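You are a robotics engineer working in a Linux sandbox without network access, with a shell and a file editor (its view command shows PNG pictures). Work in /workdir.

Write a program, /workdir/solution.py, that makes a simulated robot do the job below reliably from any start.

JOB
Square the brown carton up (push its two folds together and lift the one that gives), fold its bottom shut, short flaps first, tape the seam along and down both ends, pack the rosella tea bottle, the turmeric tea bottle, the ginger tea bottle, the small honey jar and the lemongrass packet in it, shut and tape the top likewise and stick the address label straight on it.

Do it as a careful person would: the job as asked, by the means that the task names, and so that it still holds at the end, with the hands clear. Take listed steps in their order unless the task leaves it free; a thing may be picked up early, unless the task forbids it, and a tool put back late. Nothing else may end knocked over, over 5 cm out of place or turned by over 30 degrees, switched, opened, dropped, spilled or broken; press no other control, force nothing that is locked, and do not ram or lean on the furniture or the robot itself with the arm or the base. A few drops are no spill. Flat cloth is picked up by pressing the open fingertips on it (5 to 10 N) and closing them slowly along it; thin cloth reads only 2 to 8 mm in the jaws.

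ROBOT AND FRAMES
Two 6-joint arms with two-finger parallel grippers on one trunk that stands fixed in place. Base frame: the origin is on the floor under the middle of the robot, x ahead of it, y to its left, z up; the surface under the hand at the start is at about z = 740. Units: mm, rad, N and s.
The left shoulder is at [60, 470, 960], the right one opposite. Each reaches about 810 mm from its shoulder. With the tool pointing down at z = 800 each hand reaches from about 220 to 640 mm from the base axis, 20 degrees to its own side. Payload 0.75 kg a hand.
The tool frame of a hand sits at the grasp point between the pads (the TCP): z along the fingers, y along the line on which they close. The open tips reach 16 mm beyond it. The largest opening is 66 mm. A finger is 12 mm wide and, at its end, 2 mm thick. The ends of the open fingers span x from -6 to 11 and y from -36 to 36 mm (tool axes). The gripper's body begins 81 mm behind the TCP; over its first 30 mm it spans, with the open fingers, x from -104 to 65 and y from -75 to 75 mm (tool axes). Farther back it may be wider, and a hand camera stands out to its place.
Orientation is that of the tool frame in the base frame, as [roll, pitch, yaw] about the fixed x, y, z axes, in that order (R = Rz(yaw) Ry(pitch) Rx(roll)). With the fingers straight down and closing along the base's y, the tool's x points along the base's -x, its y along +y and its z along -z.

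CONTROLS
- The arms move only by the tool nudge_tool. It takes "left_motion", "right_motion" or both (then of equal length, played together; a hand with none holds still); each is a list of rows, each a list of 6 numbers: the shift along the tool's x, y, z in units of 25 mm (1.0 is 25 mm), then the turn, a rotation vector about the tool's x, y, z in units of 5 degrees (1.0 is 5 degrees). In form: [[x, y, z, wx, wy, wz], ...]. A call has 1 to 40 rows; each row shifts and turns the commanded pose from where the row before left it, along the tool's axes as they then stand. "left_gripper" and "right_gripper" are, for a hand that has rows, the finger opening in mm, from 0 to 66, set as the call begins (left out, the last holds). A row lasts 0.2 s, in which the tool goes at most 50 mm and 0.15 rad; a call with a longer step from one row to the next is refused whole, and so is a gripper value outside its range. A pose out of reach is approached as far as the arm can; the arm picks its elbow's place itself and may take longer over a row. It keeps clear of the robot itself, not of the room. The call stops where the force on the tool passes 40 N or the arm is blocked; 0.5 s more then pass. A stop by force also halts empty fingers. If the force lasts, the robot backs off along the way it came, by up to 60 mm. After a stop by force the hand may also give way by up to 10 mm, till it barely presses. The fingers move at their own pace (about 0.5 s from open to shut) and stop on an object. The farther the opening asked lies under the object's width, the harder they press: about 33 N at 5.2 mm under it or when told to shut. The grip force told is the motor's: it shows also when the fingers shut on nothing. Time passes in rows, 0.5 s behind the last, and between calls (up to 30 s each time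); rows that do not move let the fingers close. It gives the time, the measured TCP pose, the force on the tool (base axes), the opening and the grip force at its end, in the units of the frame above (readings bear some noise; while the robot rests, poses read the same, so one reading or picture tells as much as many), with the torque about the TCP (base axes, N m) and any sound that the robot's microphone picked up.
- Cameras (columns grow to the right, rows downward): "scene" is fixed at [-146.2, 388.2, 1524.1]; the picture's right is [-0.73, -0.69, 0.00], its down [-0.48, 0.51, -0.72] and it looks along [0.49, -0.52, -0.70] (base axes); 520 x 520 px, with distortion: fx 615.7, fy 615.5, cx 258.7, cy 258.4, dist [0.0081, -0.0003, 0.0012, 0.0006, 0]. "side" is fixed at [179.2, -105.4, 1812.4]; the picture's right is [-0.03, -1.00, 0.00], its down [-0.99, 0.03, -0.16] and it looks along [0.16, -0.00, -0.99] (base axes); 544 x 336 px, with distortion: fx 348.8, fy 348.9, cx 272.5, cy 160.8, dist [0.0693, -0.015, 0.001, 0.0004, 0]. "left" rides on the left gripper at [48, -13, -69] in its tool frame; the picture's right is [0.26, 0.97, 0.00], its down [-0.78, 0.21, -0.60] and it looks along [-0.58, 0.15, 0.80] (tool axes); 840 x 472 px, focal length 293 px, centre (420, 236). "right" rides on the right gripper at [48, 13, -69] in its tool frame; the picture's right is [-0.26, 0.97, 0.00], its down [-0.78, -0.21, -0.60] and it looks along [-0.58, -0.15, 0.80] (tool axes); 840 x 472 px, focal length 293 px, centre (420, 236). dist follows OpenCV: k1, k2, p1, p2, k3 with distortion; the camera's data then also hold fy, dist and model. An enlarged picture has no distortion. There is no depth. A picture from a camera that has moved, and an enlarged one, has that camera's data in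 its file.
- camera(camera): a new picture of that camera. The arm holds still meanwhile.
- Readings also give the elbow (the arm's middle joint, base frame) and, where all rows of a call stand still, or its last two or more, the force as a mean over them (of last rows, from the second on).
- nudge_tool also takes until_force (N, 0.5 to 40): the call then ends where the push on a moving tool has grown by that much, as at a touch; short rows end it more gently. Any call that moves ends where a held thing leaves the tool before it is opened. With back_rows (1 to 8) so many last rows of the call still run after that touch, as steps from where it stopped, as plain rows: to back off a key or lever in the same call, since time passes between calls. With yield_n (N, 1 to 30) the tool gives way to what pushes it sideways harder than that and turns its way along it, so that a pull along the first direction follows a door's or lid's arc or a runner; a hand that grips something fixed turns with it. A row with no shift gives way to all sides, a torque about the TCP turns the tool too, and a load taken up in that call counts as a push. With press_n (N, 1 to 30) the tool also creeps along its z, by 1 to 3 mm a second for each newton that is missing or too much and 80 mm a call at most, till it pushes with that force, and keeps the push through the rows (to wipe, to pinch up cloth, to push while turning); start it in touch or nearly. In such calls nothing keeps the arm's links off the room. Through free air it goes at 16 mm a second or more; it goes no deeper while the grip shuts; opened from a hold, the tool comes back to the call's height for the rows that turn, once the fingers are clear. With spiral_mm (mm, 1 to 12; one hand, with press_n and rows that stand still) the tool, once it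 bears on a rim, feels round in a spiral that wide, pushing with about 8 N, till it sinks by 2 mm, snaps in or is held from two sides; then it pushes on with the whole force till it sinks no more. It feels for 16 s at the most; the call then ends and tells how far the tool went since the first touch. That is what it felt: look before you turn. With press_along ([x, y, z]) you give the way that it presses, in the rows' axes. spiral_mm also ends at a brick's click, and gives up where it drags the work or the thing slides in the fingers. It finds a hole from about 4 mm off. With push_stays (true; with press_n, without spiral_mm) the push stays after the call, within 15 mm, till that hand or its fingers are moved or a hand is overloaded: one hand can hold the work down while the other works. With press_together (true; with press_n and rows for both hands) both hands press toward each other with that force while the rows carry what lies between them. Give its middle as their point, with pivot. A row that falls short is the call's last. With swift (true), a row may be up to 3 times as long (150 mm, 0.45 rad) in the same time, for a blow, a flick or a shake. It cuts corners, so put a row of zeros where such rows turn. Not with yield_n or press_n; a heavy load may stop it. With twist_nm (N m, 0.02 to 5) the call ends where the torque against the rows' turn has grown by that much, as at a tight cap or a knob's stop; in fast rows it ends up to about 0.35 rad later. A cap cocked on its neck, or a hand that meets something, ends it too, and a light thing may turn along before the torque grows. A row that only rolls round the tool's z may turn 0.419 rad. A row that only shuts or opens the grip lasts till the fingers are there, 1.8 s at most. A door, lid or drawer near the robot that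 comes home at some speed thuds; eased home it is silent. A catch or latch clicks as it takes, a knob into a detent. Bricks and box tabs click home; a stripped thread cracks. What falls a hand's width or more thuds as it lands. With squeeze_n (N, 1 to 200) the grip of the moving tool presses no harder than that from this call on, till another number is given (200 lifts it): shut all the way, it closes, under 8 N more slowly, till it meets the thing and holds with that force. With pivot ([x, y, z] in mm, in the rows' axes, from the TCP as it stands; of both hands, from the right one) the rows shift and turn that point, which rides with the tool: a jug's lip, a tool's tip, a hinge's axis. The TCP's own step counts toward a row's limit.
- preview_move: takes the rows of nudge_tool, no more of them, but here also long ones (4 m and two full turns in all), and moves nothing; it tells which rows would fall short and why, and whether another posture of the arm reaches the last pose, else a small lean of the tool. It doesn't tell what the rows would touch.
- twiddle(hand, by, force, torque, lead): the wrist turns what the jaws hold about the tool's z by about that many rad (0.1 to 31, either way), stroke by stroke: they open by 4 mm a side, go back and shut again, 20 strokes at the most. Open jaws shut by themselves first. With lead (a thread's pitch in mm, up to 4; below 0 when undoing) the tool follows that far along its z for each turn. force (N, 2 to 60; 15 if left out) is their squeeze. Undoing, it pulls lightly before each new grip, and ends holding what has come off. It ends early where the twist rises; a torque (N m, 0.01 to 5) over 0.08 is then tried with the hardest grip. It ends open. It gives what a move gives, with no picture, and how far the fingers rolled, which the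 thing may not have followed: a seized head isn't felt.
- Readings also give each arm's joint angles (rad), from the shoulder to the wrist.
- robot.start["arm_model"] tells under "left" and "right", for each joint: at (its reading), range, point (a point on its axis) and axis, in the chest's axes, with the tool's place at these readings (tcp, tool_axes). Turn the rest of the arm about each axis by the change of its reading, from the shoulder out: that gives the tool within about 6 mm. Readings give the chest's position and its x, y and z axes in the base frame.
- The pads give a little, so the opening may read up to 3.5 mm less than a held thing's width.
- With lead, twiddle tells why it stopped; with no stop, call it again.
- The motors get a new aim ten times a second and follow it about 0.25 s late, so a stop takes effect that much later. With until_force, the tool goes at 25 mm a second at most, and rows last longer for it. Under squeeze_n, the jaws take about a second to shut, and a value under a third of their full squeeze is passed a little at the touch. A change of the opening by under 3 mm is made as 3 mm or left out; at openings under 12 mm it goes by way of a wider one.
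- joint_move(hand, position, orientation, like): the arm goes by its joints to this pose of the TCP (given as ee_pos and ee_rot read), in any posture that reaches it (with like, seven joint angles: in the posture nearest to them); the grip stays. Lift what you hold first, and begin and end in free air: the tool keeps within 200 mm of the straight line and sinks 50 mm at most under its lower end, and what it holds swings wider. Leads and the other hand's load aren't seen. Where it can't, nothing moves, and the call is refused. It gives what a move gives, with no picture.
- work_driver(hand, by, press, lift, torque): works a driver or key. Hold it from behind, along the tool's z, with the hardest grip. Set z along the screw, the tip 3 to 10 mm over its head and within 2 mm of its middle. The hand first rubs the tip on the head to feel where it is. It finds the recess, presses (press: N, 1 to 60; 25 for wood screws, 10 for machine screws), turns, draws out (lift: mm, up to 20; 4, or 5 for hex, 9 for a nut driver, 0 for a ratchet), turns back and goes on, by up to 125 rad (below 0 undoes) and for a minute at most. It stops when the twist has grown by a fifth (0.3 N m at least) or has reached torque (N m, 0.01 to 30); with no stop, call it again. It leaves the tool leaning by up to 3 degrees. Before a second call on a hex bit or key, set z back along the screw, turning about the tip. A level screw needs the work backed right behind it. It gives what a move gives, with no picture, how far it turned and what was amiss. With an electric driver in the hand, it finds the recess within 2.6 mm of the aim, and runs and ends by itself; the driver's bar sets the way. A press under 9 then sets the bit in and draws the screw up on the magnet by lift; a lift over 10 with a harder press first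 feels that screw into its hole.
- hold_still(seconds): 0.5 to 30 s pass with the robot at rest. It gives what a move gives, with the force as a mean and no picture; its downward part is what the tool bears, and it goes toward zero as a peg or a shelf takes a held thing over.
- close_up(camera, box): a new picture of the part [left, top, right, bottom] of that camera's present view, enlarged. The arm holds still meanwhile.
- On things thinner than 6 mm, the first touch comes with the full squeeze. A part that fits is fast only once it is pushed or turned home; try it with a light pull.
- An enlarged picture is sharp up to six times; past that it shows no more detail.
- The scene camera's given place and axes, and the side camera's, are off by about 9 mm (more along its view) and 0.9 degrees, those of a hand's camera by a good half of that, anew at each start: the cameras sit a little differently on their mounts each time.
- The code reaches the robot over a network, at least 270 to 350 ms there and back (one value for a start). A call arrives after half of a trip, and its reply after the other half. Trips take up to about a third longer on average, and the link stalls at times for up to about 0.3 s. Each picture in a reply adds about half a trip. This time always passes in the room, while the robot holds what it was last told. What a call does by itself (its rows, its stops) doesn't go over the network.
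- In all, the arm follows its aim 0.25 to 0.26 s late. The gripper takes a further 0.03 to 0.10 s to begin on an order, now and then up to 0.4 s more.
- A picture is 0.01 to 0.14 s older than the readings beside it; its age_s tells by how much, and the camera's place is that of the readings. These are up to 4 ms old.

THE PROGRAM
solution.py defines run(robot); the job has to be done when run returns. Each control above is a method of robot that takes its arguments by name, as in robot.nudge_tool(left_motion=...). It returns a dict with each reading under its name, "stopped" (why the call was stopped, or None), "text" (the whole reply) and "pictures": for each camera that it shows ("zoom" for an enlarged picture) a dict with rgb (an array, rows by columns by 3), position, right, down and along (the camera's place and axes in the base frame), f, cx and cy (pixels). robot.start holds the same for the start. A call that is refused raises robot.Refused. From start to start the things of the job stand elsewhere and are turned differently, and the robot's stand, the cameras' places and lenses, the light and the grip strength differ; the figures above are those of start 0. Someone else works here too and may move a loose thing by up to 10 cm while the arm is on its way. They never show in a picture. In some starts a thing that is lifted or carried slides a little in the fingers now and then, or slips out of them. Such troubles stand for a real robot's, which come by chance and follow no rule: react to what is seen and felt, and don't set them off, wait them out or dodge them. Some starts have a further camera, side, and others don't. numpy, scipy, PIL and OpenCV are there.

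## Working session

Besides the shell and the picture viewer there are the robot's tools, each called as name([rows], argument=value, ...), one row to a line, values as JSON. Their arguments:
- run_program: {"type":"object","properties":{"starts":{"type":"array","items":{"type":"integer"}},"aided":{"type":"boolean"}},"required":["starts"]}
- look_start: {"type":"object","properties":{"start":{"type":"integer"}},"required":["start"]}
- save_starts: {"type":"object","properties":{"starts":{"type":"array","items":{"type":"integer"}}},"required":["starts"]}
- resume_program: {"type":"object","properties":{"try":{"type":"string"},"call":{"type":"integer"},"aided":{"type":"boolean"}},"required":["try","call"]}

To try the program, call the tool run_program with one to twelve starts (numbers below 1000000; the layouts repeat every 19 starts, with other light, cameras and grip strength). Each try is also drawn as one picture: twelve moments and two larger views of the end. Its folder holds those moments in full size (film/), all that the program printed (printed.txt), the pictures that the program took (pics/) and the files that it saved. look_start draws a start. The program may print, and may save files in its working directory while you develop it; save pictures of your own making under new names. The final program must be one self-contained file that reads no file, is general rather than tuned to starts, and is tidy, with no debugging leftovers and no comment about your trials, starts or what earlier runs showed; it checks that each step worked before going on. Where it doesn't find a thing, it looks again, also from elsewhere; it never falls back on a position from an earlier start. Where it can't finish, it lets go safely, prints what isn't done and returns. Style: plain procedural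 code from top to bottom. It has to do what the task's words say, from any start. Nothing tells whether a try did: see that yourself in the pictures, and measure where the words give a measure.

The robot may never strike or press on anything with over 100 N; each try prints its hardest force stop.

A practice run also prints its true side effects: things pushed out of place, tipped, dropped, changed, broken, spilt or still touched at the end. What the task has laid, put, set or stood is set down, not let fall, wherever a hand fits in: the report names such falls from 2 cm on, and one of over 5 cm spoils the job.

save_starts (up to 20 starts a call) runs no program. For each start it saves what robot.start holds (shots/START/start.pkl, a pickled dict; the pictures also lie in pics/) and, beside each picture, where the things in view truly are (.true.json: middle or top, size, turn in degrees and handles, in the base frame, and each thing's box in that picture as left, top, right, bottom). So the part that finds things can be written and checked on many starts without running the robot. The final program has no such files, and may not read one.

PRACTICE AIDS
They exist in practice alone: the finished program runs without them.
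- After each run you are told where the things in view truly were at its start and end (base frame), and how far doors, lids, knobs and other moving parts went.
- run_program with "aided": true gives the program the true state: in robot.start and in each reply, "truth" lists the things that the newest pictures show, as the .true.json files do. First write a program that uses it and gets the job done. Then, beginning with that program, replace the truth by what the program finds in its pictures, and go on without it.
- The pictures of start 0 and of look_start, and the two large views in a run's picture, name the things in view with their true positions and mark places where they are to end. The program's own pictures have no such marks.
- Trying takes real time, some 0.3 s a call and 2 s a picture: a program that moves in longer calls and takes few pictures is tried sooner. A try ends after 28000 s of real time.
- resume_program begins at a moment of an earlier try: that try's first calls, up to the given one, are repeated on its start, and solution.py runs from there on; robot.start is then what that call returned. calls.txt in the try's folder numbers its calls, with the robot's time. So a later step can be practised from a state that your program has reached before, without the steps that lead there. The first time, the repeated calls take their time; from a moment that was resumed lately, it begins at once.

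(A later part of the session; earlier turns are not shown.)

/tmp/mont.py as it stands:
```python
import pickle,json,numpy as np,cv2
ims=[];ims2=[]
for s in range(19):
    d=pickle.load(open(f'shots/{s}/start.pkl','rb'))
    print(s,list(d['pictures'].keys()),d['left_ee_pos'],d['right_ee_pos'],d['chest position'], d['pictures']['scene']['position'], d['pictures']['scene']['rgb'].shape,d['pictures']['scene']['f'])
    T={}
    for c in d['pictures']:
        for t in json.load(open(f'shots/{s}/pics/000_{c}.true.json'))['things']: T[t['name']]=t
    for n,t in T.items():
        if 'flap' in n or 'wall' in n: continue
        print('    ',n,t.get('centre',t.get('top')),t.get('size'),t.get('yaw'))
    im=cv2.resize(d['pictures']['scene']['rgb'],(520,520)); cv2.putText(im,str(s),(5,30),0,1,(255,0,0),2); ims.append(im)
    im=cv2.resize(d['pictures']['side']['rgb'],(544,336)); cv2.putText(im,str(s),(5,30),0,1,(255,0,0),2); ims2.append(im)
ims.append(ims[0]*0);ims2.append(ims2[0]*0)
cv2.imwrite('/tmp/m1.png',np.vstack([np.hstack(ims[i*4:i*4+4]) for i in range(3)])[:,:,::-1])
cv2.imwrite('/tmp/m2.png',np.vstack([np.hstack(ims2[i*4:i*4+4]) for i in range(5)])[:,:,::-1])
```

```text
truly, parts that move: brown carton left wall turns from 90 (shut) to 0 (open) degrees: 2 at the start, 2 to 135 on the way, 87.4 at the end; brown carton left bottom flap turns from 90 (shut) to 0 (open) degrees: 0 at the start, 0 to 165.4 on the way, 89.7 at the end; brown carton front bottom flap turns from 90 (shut) to 0 (open) degrees: 0 at the start, -1.6 to 90.5 on the way, 90 at the end; brown carton back wall turns from 90 (shut) to 0 (open) degrees: 178 at the start, 45 to 178 on the way, 92.6 at the end; brown carton back bottom flap turns from 90 (shut) to 0 (open) degrees: 0 at the start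, -7.8 to 90.5 on the way, 90 at the end; brown carton left top flap turns from 90 (shut) to 0 (open) degrees: 0 at the start, 0 to 164.8 on the way, 97.6 at the end; brown carton front top flap turns from 90 (shut) to 0 (open) degrees: 0 at the start, -70.1 to 90.4 on the way, 90.2 at the end; brown carton back top flap turns from 90 (shut) to 0 (open) degrees: 0 at the start, -74 to 90.3 on the way, 90.2 at the end
Looking again, because the packet is not where it was.
Looking again, because a move was stopped (stopped in row 4 (left hand): the held thing left the tool; the commanded pose is now the measured one).
The carton is packed, taped and labelled.

start 142: the program ran to its end; ended at 2148 s after 1116 calls; force stops 0; side effects: none; picture: runs/118_start142/film.png
truly, at the start (base frame, mm): brown carton middle [353.0, -207.0, 742.0], turned -97.0 degrees; rosella tea bottle middle [502.0, -72.0, 795.0], turned -80.0 degrees; brown carton inside top [294.0, -201.0, 818.0], turned -97.0 degrees; turmeric tea bottle middle [300.0, 29.0, 795.0], turned 178.0 degrees; ginger tea bottle middle [291.0, 120.0, 795.0], turned -78.0 degrees; small honey jar middle [371.0, -45.0, 772.0], turned 73.0 degrees; lemongrass packet middle [453.0, 163.0, 770.0], turned -138.0 degrees; address label middle [482.0, 34.0, 815.0], turned -85.0 degrees; label feeder middle [508.0, 36.0, 777.0], turned -85.0 degrees; brown carton back wall middle [336.0, -356.0, 751.0], turned to 178.0 degrees (shut 90.0, open 0.0); brown carton back top flap middle [439.0, -368.0, 751.0], turned to 0.0 degrees (shut 90.0, open 0.0); brown carton right wall middle [332.0, -391.0, 744.0], turned to 2.0 degrees (shut 90.0, open 0.0); brown carton right top flap middle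 [431.0, -403.0, 744.0], turned to -0.0 degrees (shut 90.0, open 0.0); brown carton back bottom flap middle [233.0, -344.0, 751.0], turned to 0.0 degrees (shut 90.0, open 0.0); brown carton left wall middle [357.0, -173.0, 748.0], turned to 2.0 degrees (shut 90.0, open 0.0); brown carton front top flap middle [456.0, -219.0, 742.0], turned to 0.0 degrees (shut 90.0, open 0.0)
truly, at the end (base frame, mm): brown carton middle [312.0, -234.0, 807.0], turned 157.0 degrees; rosella tea bottle middle [336.0, -212.0, 799.0], turned 164.0 degrees; brown carton inside top [342.0, -163.0, 748.0], turned 157.0 degrees; turmeric tea bottle middle [326.0, -163.0, 799.0], turned 71.0 degrees; ginger tea bottle middle [345.0, -111.0, 799.0], turned -80.0 degrees; small honey jar middle [369.0, -148.0, 778.0], turned 40.0 degrees; lemongrass packet middle [294.0, -118.0, 777.0], turned 69.0 degrees; address label middle [327.0, -197.0, 875.0], turned -112.0 degrees; brown carton front top flap middle [327.0, -198.0, 873.0], turned to 90.3 degrees (shut 90.0, open 0.0); brown carton left top flap middle [408.0, -191.0, 867.0], turned to 92.8 degrees (shut 90.0, open 0.0); blue tape gun middle [414.0, -566.0, 769.0], turned 18.0 degrees; brown carton left wall middle [443.0, -205.0, 807.0], turned to 88.7 degrees (shut 90.0, open 0.0); brown carton back top flap middle [353.0, -126.0, 873.0], turned to 90.3 degrees (shut 90.0, open 0.0); brown carton right top flap middle [272.0, -133.0, 869.0], turned to 90.0 degrees (shut 90.0, open 0.0); brown carton front bottom flap middle [327.0, -198.0, 742.0], turned to 90.0 degrees (shut 90.0, open 0.0); brown carton left bottom flap middle [408.0, -191.0, 745.0], turned to 89.7 degrees (shut 90.0, open 0.0)
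truly, parts that move: brown carton back wall turns from 90 (shut) to 0 (open) degrees: 178 at the start, 45 to 178 on the way, 91.3 at the end; brown carton back top flap turns from 90 (shut) to 0 (open) degrees: 0 at the start, -73.5 to 90.4 on the way, 90.3 at the end; brown carton right wall turns from 90 (shut) to 0 (open) degrees: 2 at the start, 2 to 135 on the way, 88.7 at the end; brown carton right top flap turns from 90 (shut) to 0 (open) degrees: -0 at the start, -0 to 143.6 on the way, 90 at the end; brown carton back bottom flap turns from 90 (shut) to 0 (open) degrees: 0 at the start, -12.2 to 90.5 on the way, 90 at the end; brown carton left wall turns from 90 (shut) to 0 (open) degrees: 2 at the start, 2 to 135 on the way, 88.7 at the end; brown carton front top flap turns from 90 (shut) to 0 (open) degrees: 0 at the start, -71.6 to 90.5 on the way, 90.3 at the end; brown carton left top flap turns from 90 (shut) to 0 (open) degrees: 0 at the start, 0 to 164.8 on the way, 92.8 at the end
Looking again, because a move was stopped (stopped in row 7 (right hand): the held thing left the tool; the commanded pose is now the measured one).
The carton is packed, taped and labelled.

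start 143: the program ran to its end; ended at 2173 s after 1184 calls; force stops 0; side effects: none; picture: runs/118_start143/film.png
truly, at the start (base frame, mm): rosella tea bottle middle [312.0, -19.0, 795.0], turned -84.0 degrees; brown carton inside top [413.0, -249.0, 818.0], turned -56.0 degrees; turmeric tea bottle middle [407.0, -37.0, 795.0], turned -157.0 degrees; ginger tea bottle middle [385.0, 72.0, 795.0], turned 40.0 degrees; small honey jar middle [492.0, 216.0, 772.0], turned 95.0 degrees; lemongrass packet middle [443.0, 141.0, 770.0], turned -179.0 degrees; address label middle [589.0, 82.0, 815.0], turned -88.0 degrees; brown carton left bottom flap middle [360.0, -243.0, 748.0], turned to 0.0 degrees (shut 90.0, open 0.0); brown carton front bottom flap middle [377.0, -274.0, 742.0], turned to 0.0 degrees (shut 90.0, open 0.0); brown carton left wall middle [442.0, -186.0, 748.0], turned to 2.0 degrees (shut 90.0, open 0.0); brown carton back bottom flap middle [462.0, -397.0, 751.0], turned to 0.0 degrees (shut 90.0, open 0.0); brown carton back wall middle [547.0, -339.0, 751.0], turned to 178.0 degrees (shut 90.0, open 0.0); brown carton left top flap middle [525.0, -129.0, 748.0], turned to 0.0 degrees (shut 90.0, open 0.0); brown carton right bottom flap middle [485.0, -424.0, 744.0], turned to -0.0 degrees (shut 90.0, open 0.0); brown carton front top flap middle [548.0, -156.0, 742.0], turned to 0.0 degrees (shut 90.0, open 0.0); brown carton right wall middle [567.0, -368.0, 744.0], turned to 2.0 degrees (shut 90.0, open 0.0)
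truly, at the end (base frame, mm): brown carton middle [339.0, -229.0, 807.0], turned 156.0 degrees; rosella tea bottle middle [376.0, -106.0, 799.0], turned -72.0 degrees; brown carton inside top [370.0, -159.0, 748.0], turned 156.0 degrees; turmeric tea bottle middle [355.0, -156.0, 799.0], turned 82.0 degrees; ginger tea bottle middle [357.0, -201.0, 799.0], turned -122.0 degrees; small honey jar middle [399.0, -144.0, 778.0], turned 35.0 degrees; lemongrass packet middle [325.0, -110.0, 777.0], turned -116.0 degrees; address label middle [357.0, -190.0, 875.0], turned -116.0 degrees; brown carton front top flap middle [355.0, -194.0, 873.0], turned to 90.3 degrees (shut 90.0, open 0.0); brown carton left top flap middle [436.0, -189.0, 866.0], turned to 94.8 degrees (shut 90.0, open 0.0); brown carton left wall middle [471.0, -203.0, 807.0], turned to 88.6 degrees (shut 90.0, open 0.0); blue tape gun middle [496.0, -584.0, 769.0], turned 26.0 degrees; brown carton back top flap middle [383.0, -122.0, 873.0], turned to 90.3 degrees (shut 90.0, open 0.0); brown carton right top flap middle [302.0, -128.0, 869.0], turned to 90.2 degrees (shut 90.0, open 0.0); brown carton front bottom flap middle [355.0, -194.0, 742.0], turned to 90.0 degrees (shut 90.0, open 0.0); brown carton left bottom flap middle [436.0, -189.0, 745.0], turned to 89.7 degrees (shut 90.0, open 0.0)
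truly, parts that move: brown carton left bottom flap turns from 90 (shut) to 0 (open) degrees: 0 at the start, 0 to 166.4 on the way, 89.7 at the end; brown carton front bottom flap turns from 90 (shut) to 0 (open) degrees: 0 at the start, -1.8 to 90.4 on the way, 90 at the end; brown carton left wall turns from 90 (shut) to 0 (open) degrees: 2 at the start, 2 to 135 on the way, 88.6 at the end; brown carton back bottom flap turns from 90 (shut) to 0 (open) degrees: 0 at the start, -12.1 to 90.5 on the way, 90 at the end; brown carton back wall turns from 90 (shut) to 0 (open) degrees: 178 at the start, 45 to 178 on the way, 91.4 at the end; brown carton left top flap turns from 90 (shut) to 0 (open) degrees: 0 at the start, 0 to 168.6 on the way, 94.8 at the end; brown carton right bottom flap turns from 90 (shut) to 0 (open) degrees: -0 at the start, -0 to 168.6 on the way, 89.7 at the end; brown carton front top flap turns from 90 (shut) to 0 (open) degrees: 0 at the start, -69 to 90.5 on the way, 90.3 at the end
The carton is packed, taped and labelled.

start 144: the program ran to its end; ended at 2004 s after 1067 calls; force stops 0; side effects: none; picture: runs/118_start144/film.png
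truly, at the start (base frame, mm): rosella tea bottle middle [283.0, -103.0, 795.0], turned -120.0 degrees; brown carton inside top [406.0, -223.0, 818.0], turned -108.0 degrees; turmeric tea bottle middle [421.0, -24.0, 795.0], turned 72.0 degrees; ginger tea bottle middle [297.0, 210.0, 795.0], turned -166.0 degrees; small honey jar middle [354.0, 57.0, 772.0], turned 114.0 degrees; lemongrass packet middle [422.0, 155.0, 770.0], turned -35.0 degrees; address label middle [549.0, -21.0, 815.0], turned -100.0 degrees; brown carton left bottom flap middle [378.0, -177.0, 748.0], turned to 0.0 degrees (shut 90.0, open 0.0); brown carton front bottom flap middle [363.0, -209.0, 742.0], turned to 0.0 degrees (shut 90.0, open 0.0); brown carton back bottom flap middle [318.0, -352.0, 751.0], turned to 0.0 degrees (shut 90.0, open 0.0); label feeder middle [575.0, -26.0, 777.0], turned -100.0 degrees; brown carton left wall middle [473.0, -207.0, 748.0], turned to 2.0 degrees (shut 90.0, open 0.0); brown carton right bottom flap middle [312.0, -387.0, 744.0], turned to -0.0 degrees (shut 90.0, open 0.0); brown carton back wall middle [417.0, -383.0, 751.0], turned to 178.0 degrees (shut 90.0, open 0.0)
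truly, at the end (base frame, mm): brown carton middle [308.0, -230.0, 807.0], turned 157.0 degrees; rosella tea bottle middle [342.0, -112.0, 799.0], turned -123.0 degrees; brown carton inside top [338.0, -159.0, 748.0], turned 157.0 degrees; turmeric tea bottle middle [327.0, -158.0, 799.0], turned -100.0 degrees; ginger tea bottle middle [320.0, -206.0, 799.0], turned 30.0 degrees; small honey jar middle [372.0, -147.0, 779.0], turned 45.0 degrees; lemongrass packet middle [290.0, -113.0, 777.0], turned 68.0 degrees; address label middle [321.0, -193.0, 875.0], turned -114.0 degrees; brown carton front top flap middle [323.0, -195.0, 873.0], turned to 90.2 degrees (shut 90.0, open 0.0); brown carton left top flap middle [403.0, -187.0, 866.0], turned to 95.2 degrees (shut 90.0, open 0.0); blue tape gun middle [441.0, -604.0, 769.0], turned 6.0 degrees; brown carton left wall middle [439.0, -201.0, 807.0], turned to 88.1 degrees (shut 90.0, open 0.0); brown carton back top flap middle [348.0, -121.0, 873.0], turned to 90.3 degrees (shut 90.0, open 0.0); brown carton right top flap middle [268.0, -129.0, 869.0], turned to 90.0 degrees (shut 90.0, open 0.0); brown carton front bottom flap middle [323.0, -195.0, 742.0], turned to 90.0 degrees (shut 90.0, open 0.0); brown carton left bottom flap middle [403.0, -187.0, 745.0], turned to 89.7 degrees (shut 90.0, open 0.0)
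truly, parts that move: brown carton left bottom flap turns from 90 (shut) to 0 (open) degrees: 0 at the start, 0 to 162.4 on the way, 89.7 at the end; brown carton front bottom flap turns from 90 (shut) to 0 (open) degrees: 0 at the start, -1.9 to 90.4 on the way, 90 at the end; brown carton back bottom flap turns from 90 (shut) to 0 (open) degrees: 0 at the start, -8.3 to 90.5 on the way, 90 at the end; brown carton left wall turns from 90 (shut) to 0 (open) degrees: 2 at the start, 2 to 135 on the way, 88.1 at the end; brown carton right bottom flap turns from 90 (shut) to 0 (open) degrees: -0 at the start, -0 to 167.1 on the way, 89.7 at the end; brown carton back wall turns from 90 (shut) to 0 (open) degrees: 178 at the start, 45 to 178 on the way, 91.9 at the end; brown carton right wall turns from 90 (shut) to 0 (open) degrees: 2 at the start, 2 to 135 on the way, 88.1 at the end; brown carton left top flap turns from 90 (shut) to 0 (open) degrees: 0 at the start, 0 to 165.9 on the way, 95.2 at the end
The carton is packed, taped and labelled.

start 145: the program ran to its end; ended at 2108 s after 1080 calls; force stops 0; side effects: none; picture: runs/118_start145/film.png
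truly, at the start (base frame, mm): brown carton middle [363.0, -114.0, 742.0], turned -78.0 degrees; rosella tea bottle middle [412.0, 148.0, 795.0], turned -67.0 degrees; brown carton inside top [305.0, -127.0, 818.0], turned -78.0 degrees; turmeric tea bottle middle [575.0, 13.0, 795.0], turned 101.0 degrees; ginger tea bottle middle [276.0, 135.0, 795.0], turned -28.0 degrees; small honey jar middle [363.0, 49.0, 772.0], turned -85.0 degrees; lemongrass packet middle [314.0, 230.0, 770.0], turned 60.0 degrees; address label middle [562.0, 145.0, 815.0], turned -99.0 degrees; brown carton back wall middle [394.0, -261.0, 751.0], turned to 178.0 degrees (shut 90.0, open 0.0); brown carton left wall middle [356.0, -80.0, 748.0], turned to 2.0 degrees (shut 90.0, open 0.0); brown carton back bottom flap middle [292.0, -282.0, 751.0], turned to 0.0 degrees (shut 90.0, open 0.0); brown carton right wall middle [401.0, -296.0, 744.0], turned to 2.0 degrees (shut 90.0, open 0.0); brown carton back top flap middle [496.0, -240.0, 751.0], turned to 0.0 degrees (shut 90.0, open 0.0); brown carton front bottom flap middle [262.0, -136.0, 742.0], turned to 0.0 degrees (shut 90.0, open 0.0); brown carton front top flap middle [465.0, -93.0, 742.0], turned to 0.0 degrees (shut 90.0, open 0.0); brown carton left bottom flap middle [258.0, -100.0, 748.0], turned to 0.0 degrees (shut 90.0, open 0.0)
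truly, at the end (base frame, mm): brown carton middle [319.0, -235.0, 807.0], turned 158.0 degrees; rosella tea bottle middle [339.0, -215.0, 799.0], turned 131.0 degrees; brown carton inside top [349.0, -164.0, 748.0], turned 158.0 degrees; turmeric tea bottle middle [356.0, -111.0, 799.0], turned 121.0 degrees; ginger tea bottle middle [337.0, -166.0, 799.0], turned -42.0 degrees; small honey jar middle [381.0, -148.0, 778.0], turned -168.0 degrees; lemongrass packet middle [301.0, -118.0, 777.0], turned -112.0 degrees; address label middle [334.0, -196.0, 876.0], turned -112.0 degrees; brown carton front top flap middle [334.0, -199.0, 873.0], turned to 90.4 degrees (shut 90.0, open 0.0); brown carton left top flap middle [415.0, -192.0, 865.0], turned to 95.7 degrees (shut 90.0, open 0.0); blue tape gun middle [506.0, -495.0, 769.0], turned 19.0 degrees; brown carton left wall middle [450.0, -206.0, 807.0], turned to 88.4 degrees (shut 90.0, open 0.0); brown carton back top flap middle [360.0, -127.0, 873.0], turned to 90.3 degrees (shut 90.0, open 0.0); brown carton right top flap middle [279.0, -134.0, 869.0], turned to 90.5 degrees (shut 90.0, open 0.0); brown carton front bottom flap middle [334.0, -199.0, 742.0], turned to 90.0 degrees (shut 90.0, open 0.0); brown carton left bottom flap middle [415.0, -192.0, 745.0], turned to 89.7 degrees (shut 90.0, open 0.0)
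truly, parts that move: brown carton back wall turns from 90 (shut) to 0 (open) degrees: 178 at the start, 45 to 178 on the way, 91.6 at the end; brown carton left wall turns from 90 (shut) to 0 (open) degrees: 2 at the start, 2 to 135 on the way, 88.4 at the end; brown carton back bottom flap turns from 90 (shut) to 0 (open) degrees: 0 at the start, -9.1 to 90.5 on the way, 90 at the end; brown carton right wall turns from 90 (shut) to 0 (open) degrees: 2 at the start, 2 to 135 on the way, 88.4 at the end; brown carton back top flap turns from 90 (shut) to 0 (open) degrees: 0 at the start, -74.6 to 90.4 on the way, 90.3 at the end; brown carton front bottom flap turns from 90 (shut) to 0 (open) degrees: 0 at the start, -2.9 to 90.4 on the way, 90 at the end; brown carton front top flap turns from 90 (shut) to 0 (open) degrees: 0 at the start, -68.3 to 90.5 on the way, 90.4 at the end; brown carton left bottom flap turns from 90 (shut) to 0 (open) degrees: 0 at the start, 0 to 160.4 on the way, 89.7 at the end
The carton is packed, taped and labelled.

start 146: the program ran to its end; ended at 2224 s after 1173 calls; force stops 0; side effects: none; picture: runs/118_start146/film.png
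truly, at the start (base frame, mm): rosella tea bottle middle [434.0, 206.0, 795.0], turned -180.0 degrees; brown carton inside top [475.0, -215.0, 818.0], turned -121.0 degrees; turmeric tea bottle middle [452.0, 20.0, 795.0], turned -173.0 degrees; ginger tea bottle middle [348.0, 103.0, 795.0], turned 110.0 degrees; small honey jar middle [415.0, -47.0, 772.0], turned 83.0 degrees; lemongrass packet middle [330.0, 238.0, 770.0], turned -62.0 degrees; address label middle [558.0, 80.0, 815.0], turned -66.0 degrees; brown carton front bottom flap middle [437.0, -192.0, 742.0], turned to 0.0 degrees (shut 90.0, open 0.0); brown carton left bottom flap middle [458.0, -164.0, 748.0], turned to 0.0 degrees (shut 90.0, open 0.0); brown carton back bottom flap middle [359.0, -320.0, 751.0], turned to 0.0 degrees (shut 90.0, open 0.0); brown carton right bottom flap middle [344.0, -352.0, 744.0], turned to -0.0 degrees (shut 90.0, open 0.0); brown carton left wall middle [544.0, -216.0, 748.0], turned to 2.0 degrees (shut 90.0, open 0.0); brown carton back wall middle [448.0, -374.0, 751.0], turned to 178.0 degrees (shut 90.0, open 0.0); brown carton right wall middle [429.0, -404.0, 744.0], turned to 2.0 degrees (shut 90.0, open 0.0); label feeder middle [581.0, 91.0, 777.0], turned -66.0 degrees; brown carton left top flap middle [629.0, -267.0, 748.0], turned to 0.0 degrees (shut 90.0, open 0.0)
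truly, at the end (base frame, mm): brown carton middle [340.0, -232.0, 807.0], turned 157.0 degrees; rosella tea bottle middle [353.0, -159.0, 799.0], turned 61.0 degrees; brown carton inside top [370.0, -162.0, 748.0], turned 157.0 degrees; turmeric tea bottle middle [373.0, -107.0, 799.0], turned -153.0 degrees; ginger tea bottle middle [364.0, -204.0, 799.0], turned -36.0 degrees; small honey jar middle [401.0, -147.0, 778.0], turned 96.0 degrees; lemongrass packet middle [322.0, -115.0, 777.0], turned -113.0 degrees; address label middle [355.0, -194.0, 875.0], turned -113.0 degrees; brown carton front top flap middle [355.0, -197.0, 873.0], turned to 90.3 degrees (shut 90.0, open 0.0); brown carton left top flap middle [435.0, -190.0, 866.0], turned to 94.1 degrees (shut 90.0, open 0.0); brown carton back top flap middle [380.0, -124.0, 873.0], turned to 90.3 degrees (shut 90.0, open 0.0); brown carton right top flap middle [300.0, -131.0, 869.0], turned to 90.0 degrees (shut 90.0, open 0.0); brown carton left wall middle [470.0, -204.0, 807.0], turned to 87.9 degrees (shut 90.0, open 0.0); brown carton front bottom flap middle [355.0, -197.0, 742.0], turned to 90.0 degrees (shut 90.0, open 0.0); blue tape gun middle [535.0, -629.0, 769.0], turned 19.0 degrees; brown carton left bottom flap middle [435.0, -190.0, 745.0], turned to 89.7 degrees (shut 90.0, open 0.0)
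truly, parts that move: brown carton front bottom flap turns from 90 (shut) to 0 (open) degrees: 0 at the start, -1.3 to 90.5 on the way, 90 at the end; brown carton left bottom flap turns from 90 (shut) to 0 (open) degrees: 0 at the start, 0 to 165.7 on the way, 89.7 at the end; brown carton back bottom flap turns from 90 (shut) to 0 (open) degrees: 0 at the start, -10.4 to 90.5 on the way, 90 at the end; brown carton right bottom flap turns from 90 (shut) to 0 (open) degrees: -0 at the start, -0 to 166.9 on the way, 89.7 at the end; brown carton left wall turns from 90 (shut) to 0 (open) degrees: 2 at the start, 2 to 135 on the way, 87.9 at the end; brown carton back wall turns from 90 (shut) to 0 (open) degrees: 178 at the start, 45 to 178 on the way, 92.1 at the end; brown carton right wall turns from 90 (shut) to 0 (open) degrees: 2 at the start, 2 to 135 on the way, 87.9 at the end; brown carton left top flap turns from 90 (shut) to 0 (open) degrees: 0 at the start, 0 to 165.9 on the way, 94.1 at the end
The carton is packed, taped and labelled.

start 147: the program ran to its end; ended at 2133 s after 1081 calls; force stops 0; side effects: none; picture: runs/118_start147/film.png
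truly, at the start (base frame, mm): brown carton middle [363.0, -75.0, 742.0], turned -90.0 degrees; rosella tea bottle middle [421.0, 278.0, 795.0], turned 113.0 degrees; brown carton inside top [303.0, -75.0, 818.0], turned -90.0 degrees; turmeric tea bottle middle [247.0, 180.0, 795.0], turned -92.0 degrees; ginger tea bottle middle [251.0, 255.0, 795.0], turned -106.0 degrees; small honey jar middle [316.0, 140.0, 772.0], turned 88.0 degrees; lemongrass packet middle [334.0, 259.0, 770.0], turned 87.0 degrees; address label middle [478.0, 175.0, 815.0], turned -90.0 degrees; brown carton left wall middle [363.0, -40.0, 748.0], turned to 2.0 degrees (shut 90.0, open 0.0); brown carton left bottom flap middle [263.0, -40.0, 748.0], turned to 0.0 degrees (shut 90.0, open 0.0); brown carton left top flap middle [463.0, -40.0, 748.0], turned to 0.0 degrees (shut 90.0, open 0.0); brown carton front bottom flap middle [259.0, -75.0, 742.0], turned to 0.0 degrees (shut 90.0, open 0.0); brown carton front top flap middle [467.0, -75.0, 742.0], turned to 0.0 degrees (shut 90.0, open 0.0); brown carton back wall middle [363.0, -225.0, 751.0], turned to 178.0 degrees (shut 90.0, open 0.0); brown carton back bottom flap middle [259.0, -225.0, 751.0], turned to 0.0 degrees (shut 90.0, open 0.0); brown carton back top flap middle [467.0, -225.0, 751.0], turned to 0.0 degrees (shut 90.0, open 0.0)
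truly, at the end (base frame, mm): brown carton middle [306.0, -239.0, 807.0], turned 155.0 degrees; rosella tea bottle middle [316.0, -216.0, 799.0], turned -51.0 degrees; brown carton inside top [339.0, -169.0, 748.0], turned 155.0 degrees; turmeric tea bottle middle [347.0, -119.0, 799.0], turned -76.0 degrees; ginger tea bottle middle [330.0, -171.0, 799.0], turned -142.0 degrees; small honey jar middle [373.0, -157.0, 779.0], turned 109.0 degrees; lemongrass packet middle [292.0, -122.0, 777.0], turned 65.0 degrees; address label middle [321.0, -199.0, 875.0], turned -116.0 degrees; blue tape gun middle [371.0, -473.0, 769.0], turned 9.0 degrees; brown carton front top flap middle [322.0, -204.0, 873.0], turned to 90.3 degrees (shut 90.0, open 0.0); brown carton left top flap middle [403.0, -201.0, 866.0], turned to 94.8 degrees (shut 90.0, open 0.0); brown carton left wall middle [438.0, -216.0, 807.0], turned to 88.1 degrees (shut 90.0, open 0.0); brown carton back top flap middle [351.0, -132.0, 873.0], turned to 90.3 degrees (shut 90.0, open 0.0); label feeder middle [504.0, 175.0, 777.0], turned -90.0 degrees; brown carton right top flap middle [270.0, -136.0, 869.0], turned to 90.2 degrees (shut 90.0, open 0.0); brown carton front bottom flap middle [322.0, -204.0, 742.0], turned to 90.0 degrees (shut 90.0, open 0.0)
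truly, parts that move: brown carton left wall turns from 90 (shut) to 0 (open) degrees: 2 at the start, 2 to 135 on the way, 88.1 at the end; brown carton left bottom flap turns from 90 (shut) to 0 (open) degrees: 0 at the start, 0 to 152 on the way, 89.7 at the end; brown carton left top flap turns from 90 (shut) to 0 (open) degrees: 0 at the start, 0 to 165.7 on the way, 94.8 at the end; brown carton front bottom flap turns from 90 (shut) to 0 (open) degrees: 0 at the start, 0 to 90.5 on the way, 90 at the end; brown carton front top flap turns from 90 (shut) to 0 (open) degrees: 0 at the start, -68.8 to 90.5 on the way, 90.3 at the end; brown carton back wall turns from 90 (shut) to 0 (open) degrees: 178 at the start, 45 to 178 on the way, 91.9 at the end; brown carton back bottom flap turns from 90 (shut) to 0 (open) degrees: 0 at the start, -11.4 to 90.5 on the way, 90 at the end; brown carton back top flap turns from 90 (shut) to 0 (open) degrees: 0 at the start, -78 to 90.4 on the way, 90.3 at the end
The carton is packed, taped and labelled.
```

```bash
cd /workdir; ls runs/118_start136 | head; ls runs/118_start136/pics | wc -l; ls runs/118_start136/pics | grep png | tail -40 | tr '\n' ' '; tail -60 runs/118_start136/calls.txt | cut -c1-110; cat dev/mont.py; cat dev/cam.py
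```

```text
calls.txt
film
film.png
pics
printed.txt
solution.py
544
808_zoom.png 809_zoom.png 810_left.png 811_right.png 815_left.png 821_zoom.png 822_zoom.png 823_left.png 838_zoom.png 839_zoom.png 840_left.png 841_right.png 848_right.png 854_zoom.png 855_zoom.png 856_right.png 874_right.png 877_right.png 878_zoom.png 879_zoom.png 904_right.png 907_right.png 908_zoom.png 909_zoom.png 943_right.png 946_right.png 947_zoom.png 948_zoom.png 971_right.png 974_right.png 975_zoom.png 976_zoom.png 981_right.png 987_right.png 988_zoom.png 989_zoom.png 992_right.png 995_right.png 996_zoom.png 997_zoom.png 968 1901.9 s camera
969 1902.4 s close_up
970 1903.0 s close_up
971 1910.2 s joint_move
972 1912.4 s joint_move
973 1912.8 s camera
974 1915.5 s joint_move
975 1918.1 s joint_move
976 1918.5 s camera
977 1919.1 s close_up
978 1919.6 s close_up
979 1922.3 s nudge_tool
980 1925.2 s joint_move
981 1928.0 s joint_move
982 1929.9 s nudge_tool
983 1930.2 s camera
984 1932.2 s nudge_tool
985 1934.5 s nudge_tool
986 1936.6 s nudge_tool
987 1939.2 s joint_move
988 1941.6 s joint_move
989 1942.0 s camera
990 1942.6 s close_up
991 1943.1 s close_up
992 1950.2 s joint_move
993 1952.4 s joint_move
994 1952.8 s camera
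995 1955.5 s joint_move
996 1958.1 s joint_move
997 1958.5 s camera
998 1959.0 s close_up
999 1959.6 s close_up
1000 1968.0 s nudge_tool
1001 1970.9 s joint_move
1002 1973.7 s joint_move
1003 1975.7 s nudge_tool
1004 1976.0 s camera
1005 1978.0 s nudge_tool
1006 1980.3 s nudge_tool
1007 1982.1 s nudge_tool
1008 1984.7 s joint_move
1009 1987.2 s joint_move
1010 1987.5 s camera
1011 1988.0 s close_up
1012 1988.5 s close_up
1013 1995.7 s joint_move
1014 1998.0 s joint_move
1015 1998.3 s camera
1016 2001.1 s joint_move
1017 2003.5 s joint_move
1018 2003.9 s camera
1019 2004.4 s close_up
1020 2005.0 s close_up
1021 2008.5 s nudge_tool
1022 2010.8 s nudge_tool
1023 2012.1 s joint_move
1024 2013.8 s nudge_tool
1025 2016.1 s nudge_tool
1026 2017.9 s joint_move
1027 2019.7 s joint_move
#!/usr/bin/env python3
"""mont.py [-c cols] [-w width] [-r run] names... -> /tmp/a.png ; name[:l,t,r,b]"""
import sys,glob,cv2,numpy as np,argparse,os
ap=argparse.ArgumentParser(); ap.add_argument('-c',type=int,default=3); ap.add_argument('-w',type=int,default=500); ap.add_argument('-r',default=None); ap.add_argument('-s',default=None); ap.add_argument('-o',default='/tmp/a.png'); ap.add_argument('n',nargs='*')
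a=ap.parse_args()
runs=sorted(glob.glob('/workdir/runs/*'),key=lambda p:int(os.path.basename(p).split('_')[0]))
num=lambda r:int(os.path.basename(r).split('_')[0])
n0=num(runs[-1]) if a.r is None else int(a.r)
ds=[r for r in runs if num(r)==n0 and (a.s is None or r.endswith('start'+a.s))]; d=ds
ims=[]
for n in a.n or ['*']:
    n,_,box=n.partition(':')
    for f in sorted(glob.glob(n) if n.startswith('/') else sum((glob.glob(f'{d}/{n}.png') for d in ds),[])):
        if f.endswith('film.png') and n=='*': continue
        im=cv2.imread(f)
        if box:
            l,t,r,b=map(int,box.split(',')); im=im[t:b,l:r]
        im=cv2.resize(im,(a.w,round(im.shape[0]*a.w/im.shape[1])),interpolation=cv2.INTER_AREA if im.shape[1]>a.w else cv2.INTER_CUBIC)
        cv2.putText(im,(f.split('start')[-1].split('/')[0]+' ' if len(ds)>1 else '')+os.path.basename(f)[:-4],(4,18),0,.6,(255,255,0),2); ims.append(im)
rows=[]
for i in range(0,len(ims),a.c):
    r=ims[i:i+a.c]; h=max(x.shape[0] for x in r)
    r=[np.pad(x,((0,h-x.shape[0]),(0,0),(0,0))) for x in r]+[np.zeros((h,a.w,3),np.uint8)]*(min(a.c,len(ims))-len(r))
    rows.append(np.hstack(r))
cv2.imwrite(a.o,np.vstack(rows)); print(d,len(ims))


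def small(x):
    return pose(x[:3], Rot.from_rotvec(x[3:6]).as_matrix())


def camera_pose(view, zero, mount):
    camera, T = view["camera"], shifted(view["given"], G["base"])
    if camera in SHOULDER:
        T = fk(camera, view["q"] + zero[camera])[0] @ view["in tool"]
    return T @ small(mount[camera])


def as_view(camera, p):
    R = Rot.from_matrix(np.column_stack([p["right"], p["down"], p["along"]])).as_matrix()
    view = {"camera": camera, "rgb": np.ascontiguousarray(p["rgb"]), "given": pose(p["position"], R),
            "K": np.array([[p["f"], 0, p["cx"]], [0, p.get("fy", p["f"]), p["cy"]], [0, 0, 1.0]]),
            "dist": np.array(p.get("dist", np.zeros(5)), float), "size": p["rgb"].shape[:2]}
    if camera in SHOULDER:
        view["q"] = read_joints(camera)
        view["in tool"] = inv(fk(camera, view["q"])[0]) @ shifted(view["given"], G["base"])
    view["T"] = camera_pose(view, G["zero"], G["mount"])
    return view


def picture(camera, box=None):
    if box is None:
        return as_view(camera, call("camera", camera=camera)["pictures"][camera])
    return as_view(camera, call("close_up", camera=camera, box=box)["pictures"]["zoom"])


def project(view, points):
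    d = at(inv(view["T"]), points)
    depth = np.maximum(d[..., 2], 1e-3)
    x, y = np.clip(d[..., 0] / depth, -2, 2), np.clip(d[..., 1] / depth, -2, 2)
    k1, k2, p1, p2, k3 = view["dist"]
    r = np.minimum(x * x + y * y, 1.5)
    s = 1 + r * (k1 + r * (k2 + r * k3))
    x, y = x * s + 2 * p1 * x * y + p2 * (r + 2 * x * x), y * s + p1 * (r + 2 * y * y) + 2 * p2 * x * y
    K = view["K"]
    return np.stack([K[0, 2] + K[0, 0] * x, K[1, 2] + K[1, 1] * y], -1)


def rays(view, pixels):
    """Unit rays in the camera's axes."""
    flat = cv2.undistortPoints(np.asarray(pixels, float).reshape(-1, 1, 2), view["K"], view["dist"])[:, 0]
    d = np.c_[flat, np.ones(len(flat))]
    return d / np.linalg.norm(d, axis=1, keepdims=True)


def close_view(camera, point, radius):
    """An enlarged picture of a fixed camera round a point."""
    view = G["fixed"][camera]
    rows_, columns = view["size"]
    u, v = project(view, point)
    h = min(view["K"][0, 0] * radius / at(inv(view["T"]), point)[2], rows_ / 2)
    w = h * columns / rows_
    u, v = np.clip(u, w, columns - w), np.clip(v, h, rows_ - h)
    return picture(camera, [int(u - w), int(v - h), int(u + w), int(v + h)])
```

```bash
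cd /workdir/dev; ls ../runs/118_start136/pics | grep png | sort -n | tail -62 | tr '\n' ' '; sed -n 1,75p see.py
```

```text
840_left.png 841_right.png 848_right.png 854_zoom.png 855_zoom.png 856_right.png 874_right.png 877_right.png 878_zoom.png 879_zoom.png 904_right.png 907_right.png 908_zoom.png 909_zoom.png 943_right.png 946_right.png 947_zoom.png 948_zoom.png 971_right.png 974_right.png 975_zoom.png 976_zoom.png 981_right.png 987_right.png 988_zoom.png 989_zoom.png 992_right.png 995_right.png 996_zoom.png 997_zoom.png 1002_right.png 1008_right.png 1009_zoom.png 1010_zoom.png 1014_right.png 1017_right.png 1018_zoom.png 1019_zoom.png 1024_right.png 1030_right.png 1031_zoom.png 1032_zoom.png 1035_right.png 1038_right.png 1039_zoom.png 1040_zoom.png 1045_right.png 1051_right.png 1052_zoom.png 1053_zoom.png 1056_right.png 1059_right.png 1060_zoom.png 1061_zoom.png 1067_right.png 1073_right.png 1074_zoom.png 1075_zoom.png 1078_right.png 1081_right.png 1082_zoom.png 1083_zoom.png 

def tint(view):
    """Log brightness and two log colour ratios of each pixel, less those of the table's wood."""
    logs = cv2.LUT(view["rgb"], np.log(np.arange(4, 260, dtype=np.float32)))
    return cv2.transform(logs, np.c_[[[0, 1, 0], [-1, 1, 0], [0, -1, 1]], -G["wood"].get(view["camera"], np.zeros(3))])


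def sampled(view, image, points):
    """The image's values at a 2-D array of points; NaN outside of it."""
    uv = project(view, points).astype(np.float32)
    return cv2.remap(image, uv[..., 0], uv[..., 1], cv2.INTER_LINEAR, borderValue=(math.nan,) * 3)


def grid(xs, ys, z, mm):
    x, y = np.meshgrid(np.arange(*xs, mm), np.arange(*ys, mm), indexing="ij")
    return np.dstack([x, y, np.full(x.shape, float(z))])


def learn_wood(views):
    points, found = grid((280, 700), (-500, 330), TABLE, 10), {}
    for view in views:
        c = sampled(view, tint(view), points)
        found.setdefault(view["camera"], []).append(c[c[..., 0] > 4.3])
    G["wood"] = {camera: np.median(np.vstack(c), 0) for camera, c in found.items()}


def ramp(value, none, full):
    return np.clip((value - none) / (full - none), 0, 1)


COLOURS = {
    "wood": lambda l, a, b: ramp(np.hypot(a + 0.02, b), 0.16, 0.08) * ramp(l, -0.8, -0.6),
    "shade": lambda l, a, b: ramp(l, 0.1, -0.7),
    "white": lambda l, a, b: ramp(l, -0.1, 0.15) * ramp(b, 0.12, 0.22) * ramp(a, 0.36, 0.28),
    "gold": lambda l, a, b: ramp(b, -0.15, -0.4) * ramp(a, -0.4, -0.25) * ramp(a, 0.25, 0.15),
    "green": lambda l, a, b: ramp(a - 0.5 * np.maximum(b, 0), 0.1, 0.25) * ramp(b, 0.4, 0.3),
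    "blue": lambda l, a, b: ramp(b, 0.42, 0.55) * ramp(a, 0.25, 0.35),
}


def is_robot(c):
    return (c[..., 0] < -0.55) & (np.hypot(c[..., 1] - 0.15, c[..., 2] - 0.35) < 0.25)


def chart(views, colour, points):
    """How much the points of a level plane show that colour, over all views in which no arm hides them."""
    total, weights = 0, 1e-4
    for view in views:
        c = sampled(view, tint(view), points)
        ray = view["T"][:3, 3] - points
        weight = np.isfinite(c[..., 0]) * np.where(is_robot(c), 0.1, 1) * ray[..., 2] ** 2 / (ray ** 2).sum(-1)
        total, weights = total + weight * COLOURS[colour](*np.nan_to_num(c).transpose(2, 0, 1)), weights + weight
    return (total / weights).astype(np.float32)


def filled(views, points, panels=()):
    """How likely points lie in a thing, which is so where no view shows the table's wood behind them."""
    full = np.ones(points.shape[:2], np.float32)
    for view in views:
        wood = COLOURS["wood"](*np.nan_to_num(sampled(view, tint(view), points), nan=9).transpose(2, 0, 1))
        full *= 1 - 0.75 * wood * ~hidden(view["T"][:3, 3], points.reshape(-1, 3), panels).reshape(full.shape)
    return full


def beyond(u, v, centre, half, radius=0):
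    """How far points lie outside of a rectangle with rounded corners; below 0 inside."""
    du, dv = np.abs(u - centre[0]) - half[0], np.abs(v - centre[1]) - half[1]
    return np.hypot(np.maximum(du, 0), np.maximum(dv, 0)) + np.minimum(np.maximum(du, dv), 0) - radius


def places(values, points, shapes, yaws=(0,), number=1, allowed=True):
    """The best places (score, frame) for shapes that are high in a chart and low round it."""
    mm = points[1, 0, 0] - points[0, 0, 0]
    n = int(max(math.hypot(*np.abs(c) + h) + r + 12 for c, h, r in shapes) / mm)
```

```bash
cd /workdir/dev; ./mont.py -r 118 -s 136 -c 3 -w 500 pics/981_right pics/1002_right pics/1067_right pics/987_right pics/988_zoom pics/989_zoom
```

```text
['/workdir/runs/118_start136'] 6
```

View /tmp/a.png

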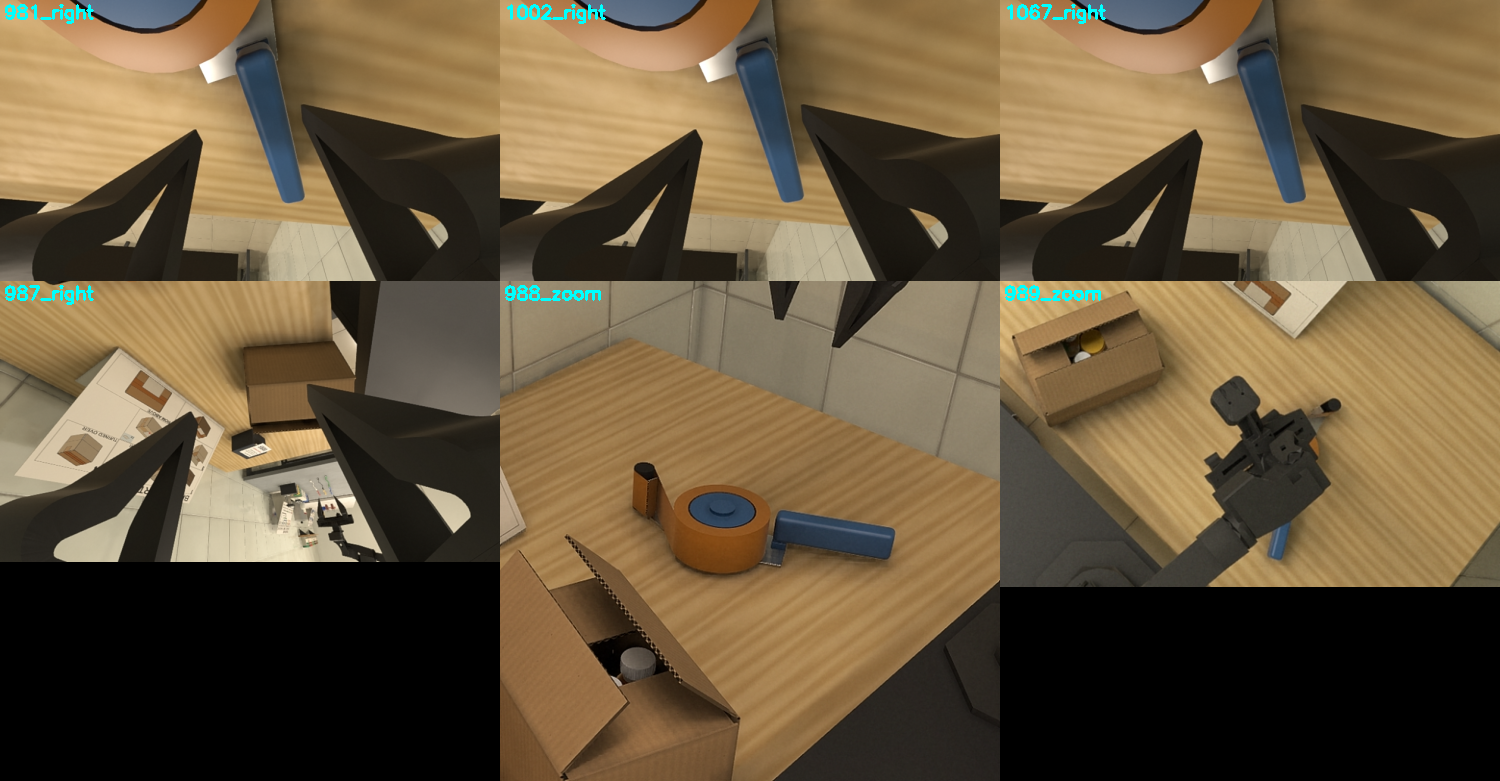

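```bash
cd /workdir/dev; cat mkres.py; cat kp.py; cat ../runs/118_start136/pics/981_right.json; sed -n '/^def as_view/,/^def picture/p' dbg.py | head -5
```

```text
#!/usr/bin/env python3
"""mkres.py run start call -> res.py holding the program's state after that call of that try"""
import sys,pickle,base64,glob,zlib
run,start,n=map(int,sys.argv[1:4])
d=glob.glob(f'/workdir/runs/{run:03d}_start{start}')[0]
R=pickle.load(open(d+'/rec.pkl','rb'))
total=len(open(d+'/calls.txt').read().strip().splitlines())
i=next(k for k,r in enumerate(R) if r['n']==n)
print(d,'calls',total,'last n',R[-1]['n'],R[i]['name'],'-> resume at call',n+total-R[-1]['n'])
assert 'G' in R[i], [r['n'] for r in R[max(0,i-5):i+6] if 'G' in r]
now=next((r['reply'] for r in R[i::-1] if 'left_ee_pos' in r['reply']),None)
tr={t['name']:dict(t,n=r['n']) for r in R[:i+1] for t in r['reply'].get('truth',[])}
open('/workdir/dev/res.py','w').write(f'''
def begin(robot):
    import base64,zlib
    g,now,tr=pickle.loads(zlib.decompress(base64.b64decode({base64.b64encode(zlib.compress(pickle.dumps((R[i]['G'],now,tr))))!r})))
    G.update(g); G["robot"]=robot; G["last"]=robot.start; G["now"]=robot.start if "left_ee_pos" in robot.start else now
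    TRUTH.update(tr); G["n"]={n+total-R[-1]['n']}
''')
"""load the program's modules and the kept views of a try"""
import sys,pickle,glob,os,time
_M='lib cam cal see room find'.split()+[os.path.basename(f)[:-3] for f in sorted(glob.glob('/workdir/dev/s[0-9].py'))]
for _f in _M: exec(compile(open(f'/workdir/dev/{_f}.py').read(),_f,'exec'))
np.set_printoptions(precision=2,suppress=True,linewidth=200)
def note(*a): print(*[round(float(x),2) if isinstance(x,(float,np.floating)) else x for x in a])
keep=st=cs=audit_goods=audit_carton=lambda *a,**k:0
def show_frame(T): return f"({T[0,3]:.1f},{T[1,3]:.1f},{deg(math.atan2(-T[0,1],T[1,1])):.1f})"
def rdir(run,start): return glob.glob(f'/workdir/runs/{run:03d}_start{start}')[0]
def kept(run,start,tag=None):
    K=pickle.load(open(rdir(run,start)+'/kept.pkl','rb'))
    for k in K: k['dir']=rdir(run,start)
    return [k for k in K if tag is None or k['tag'].startswith(tag)]
import functools
@functools.lru_cache(None)
def picfiles(d):
    ns=[r['n'] for r in pickle.load(open(d+'/rec.pkl','rb')) if r['name'] in('camera','close_up')]
    fs=sorted(glob.glob(d+'/pics/*.png'),key=lambda f:int(os.path.basename(f).split('_')[0]))
    return dict(zip(ns[::-1],fs[::-1]))
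def use(k):
    G.update(pickle.loads(pickle.dumps(k['G']))); vs=[]
    for v in k['views']:
        vs.append(dict(v,rgb=cv2.imread(picfiles(k['dir'])[int(v['file'].split('_')[0])])[:,:,::-1].copy()))
    return vs
def show(ims,c=3,f='/tmp/a.png'):
    ims=[i if i.dtype==np.uint8 else (np.clip(i,0,1)*255).astype(np.uint8) for i in ims]
    h=max(i.shape[0] for i in ims); w=max(i.shape[1] for i in ims)
    ims=[np.pad(i if i.ndim==3 else np.dstack([i]*3),((0,h-i.shape[0]),(0,w-i.shape[1]),(0,0))) for i in ims]
    c=min(c,len(ims)); ims+=[ims[0]*0]*(-len(ims)%c)
    cv2.imwrite(f,np.vstack([np.hstack(ims[i:i+c]) for i in range(0,len(ims),c)])[:,:,::-1])
def outline(v,parts,col=(0,255,0)):
    im=v['rgb'].copy() if 'im' not in v else v['im']
    for p in parts: cv2.polylines(im,[cv2.convexHull((project(v,p)*8).astype(np.int32))],True,col,1,cv2.LINE_AA,3)
    return im
truth=lambda *a,**k:None
{"position": [457.6, -583.2, 879.2], "right": [0.1048, -0.9941, -0.0266], "down": [-0.8014, -0.1002, 0.5897], "along": [-0.5889, -0.0405, -0.8072], "f": 293.3, "cx": 420.0, "cy": 236.0, "age_s": 0.027}
```

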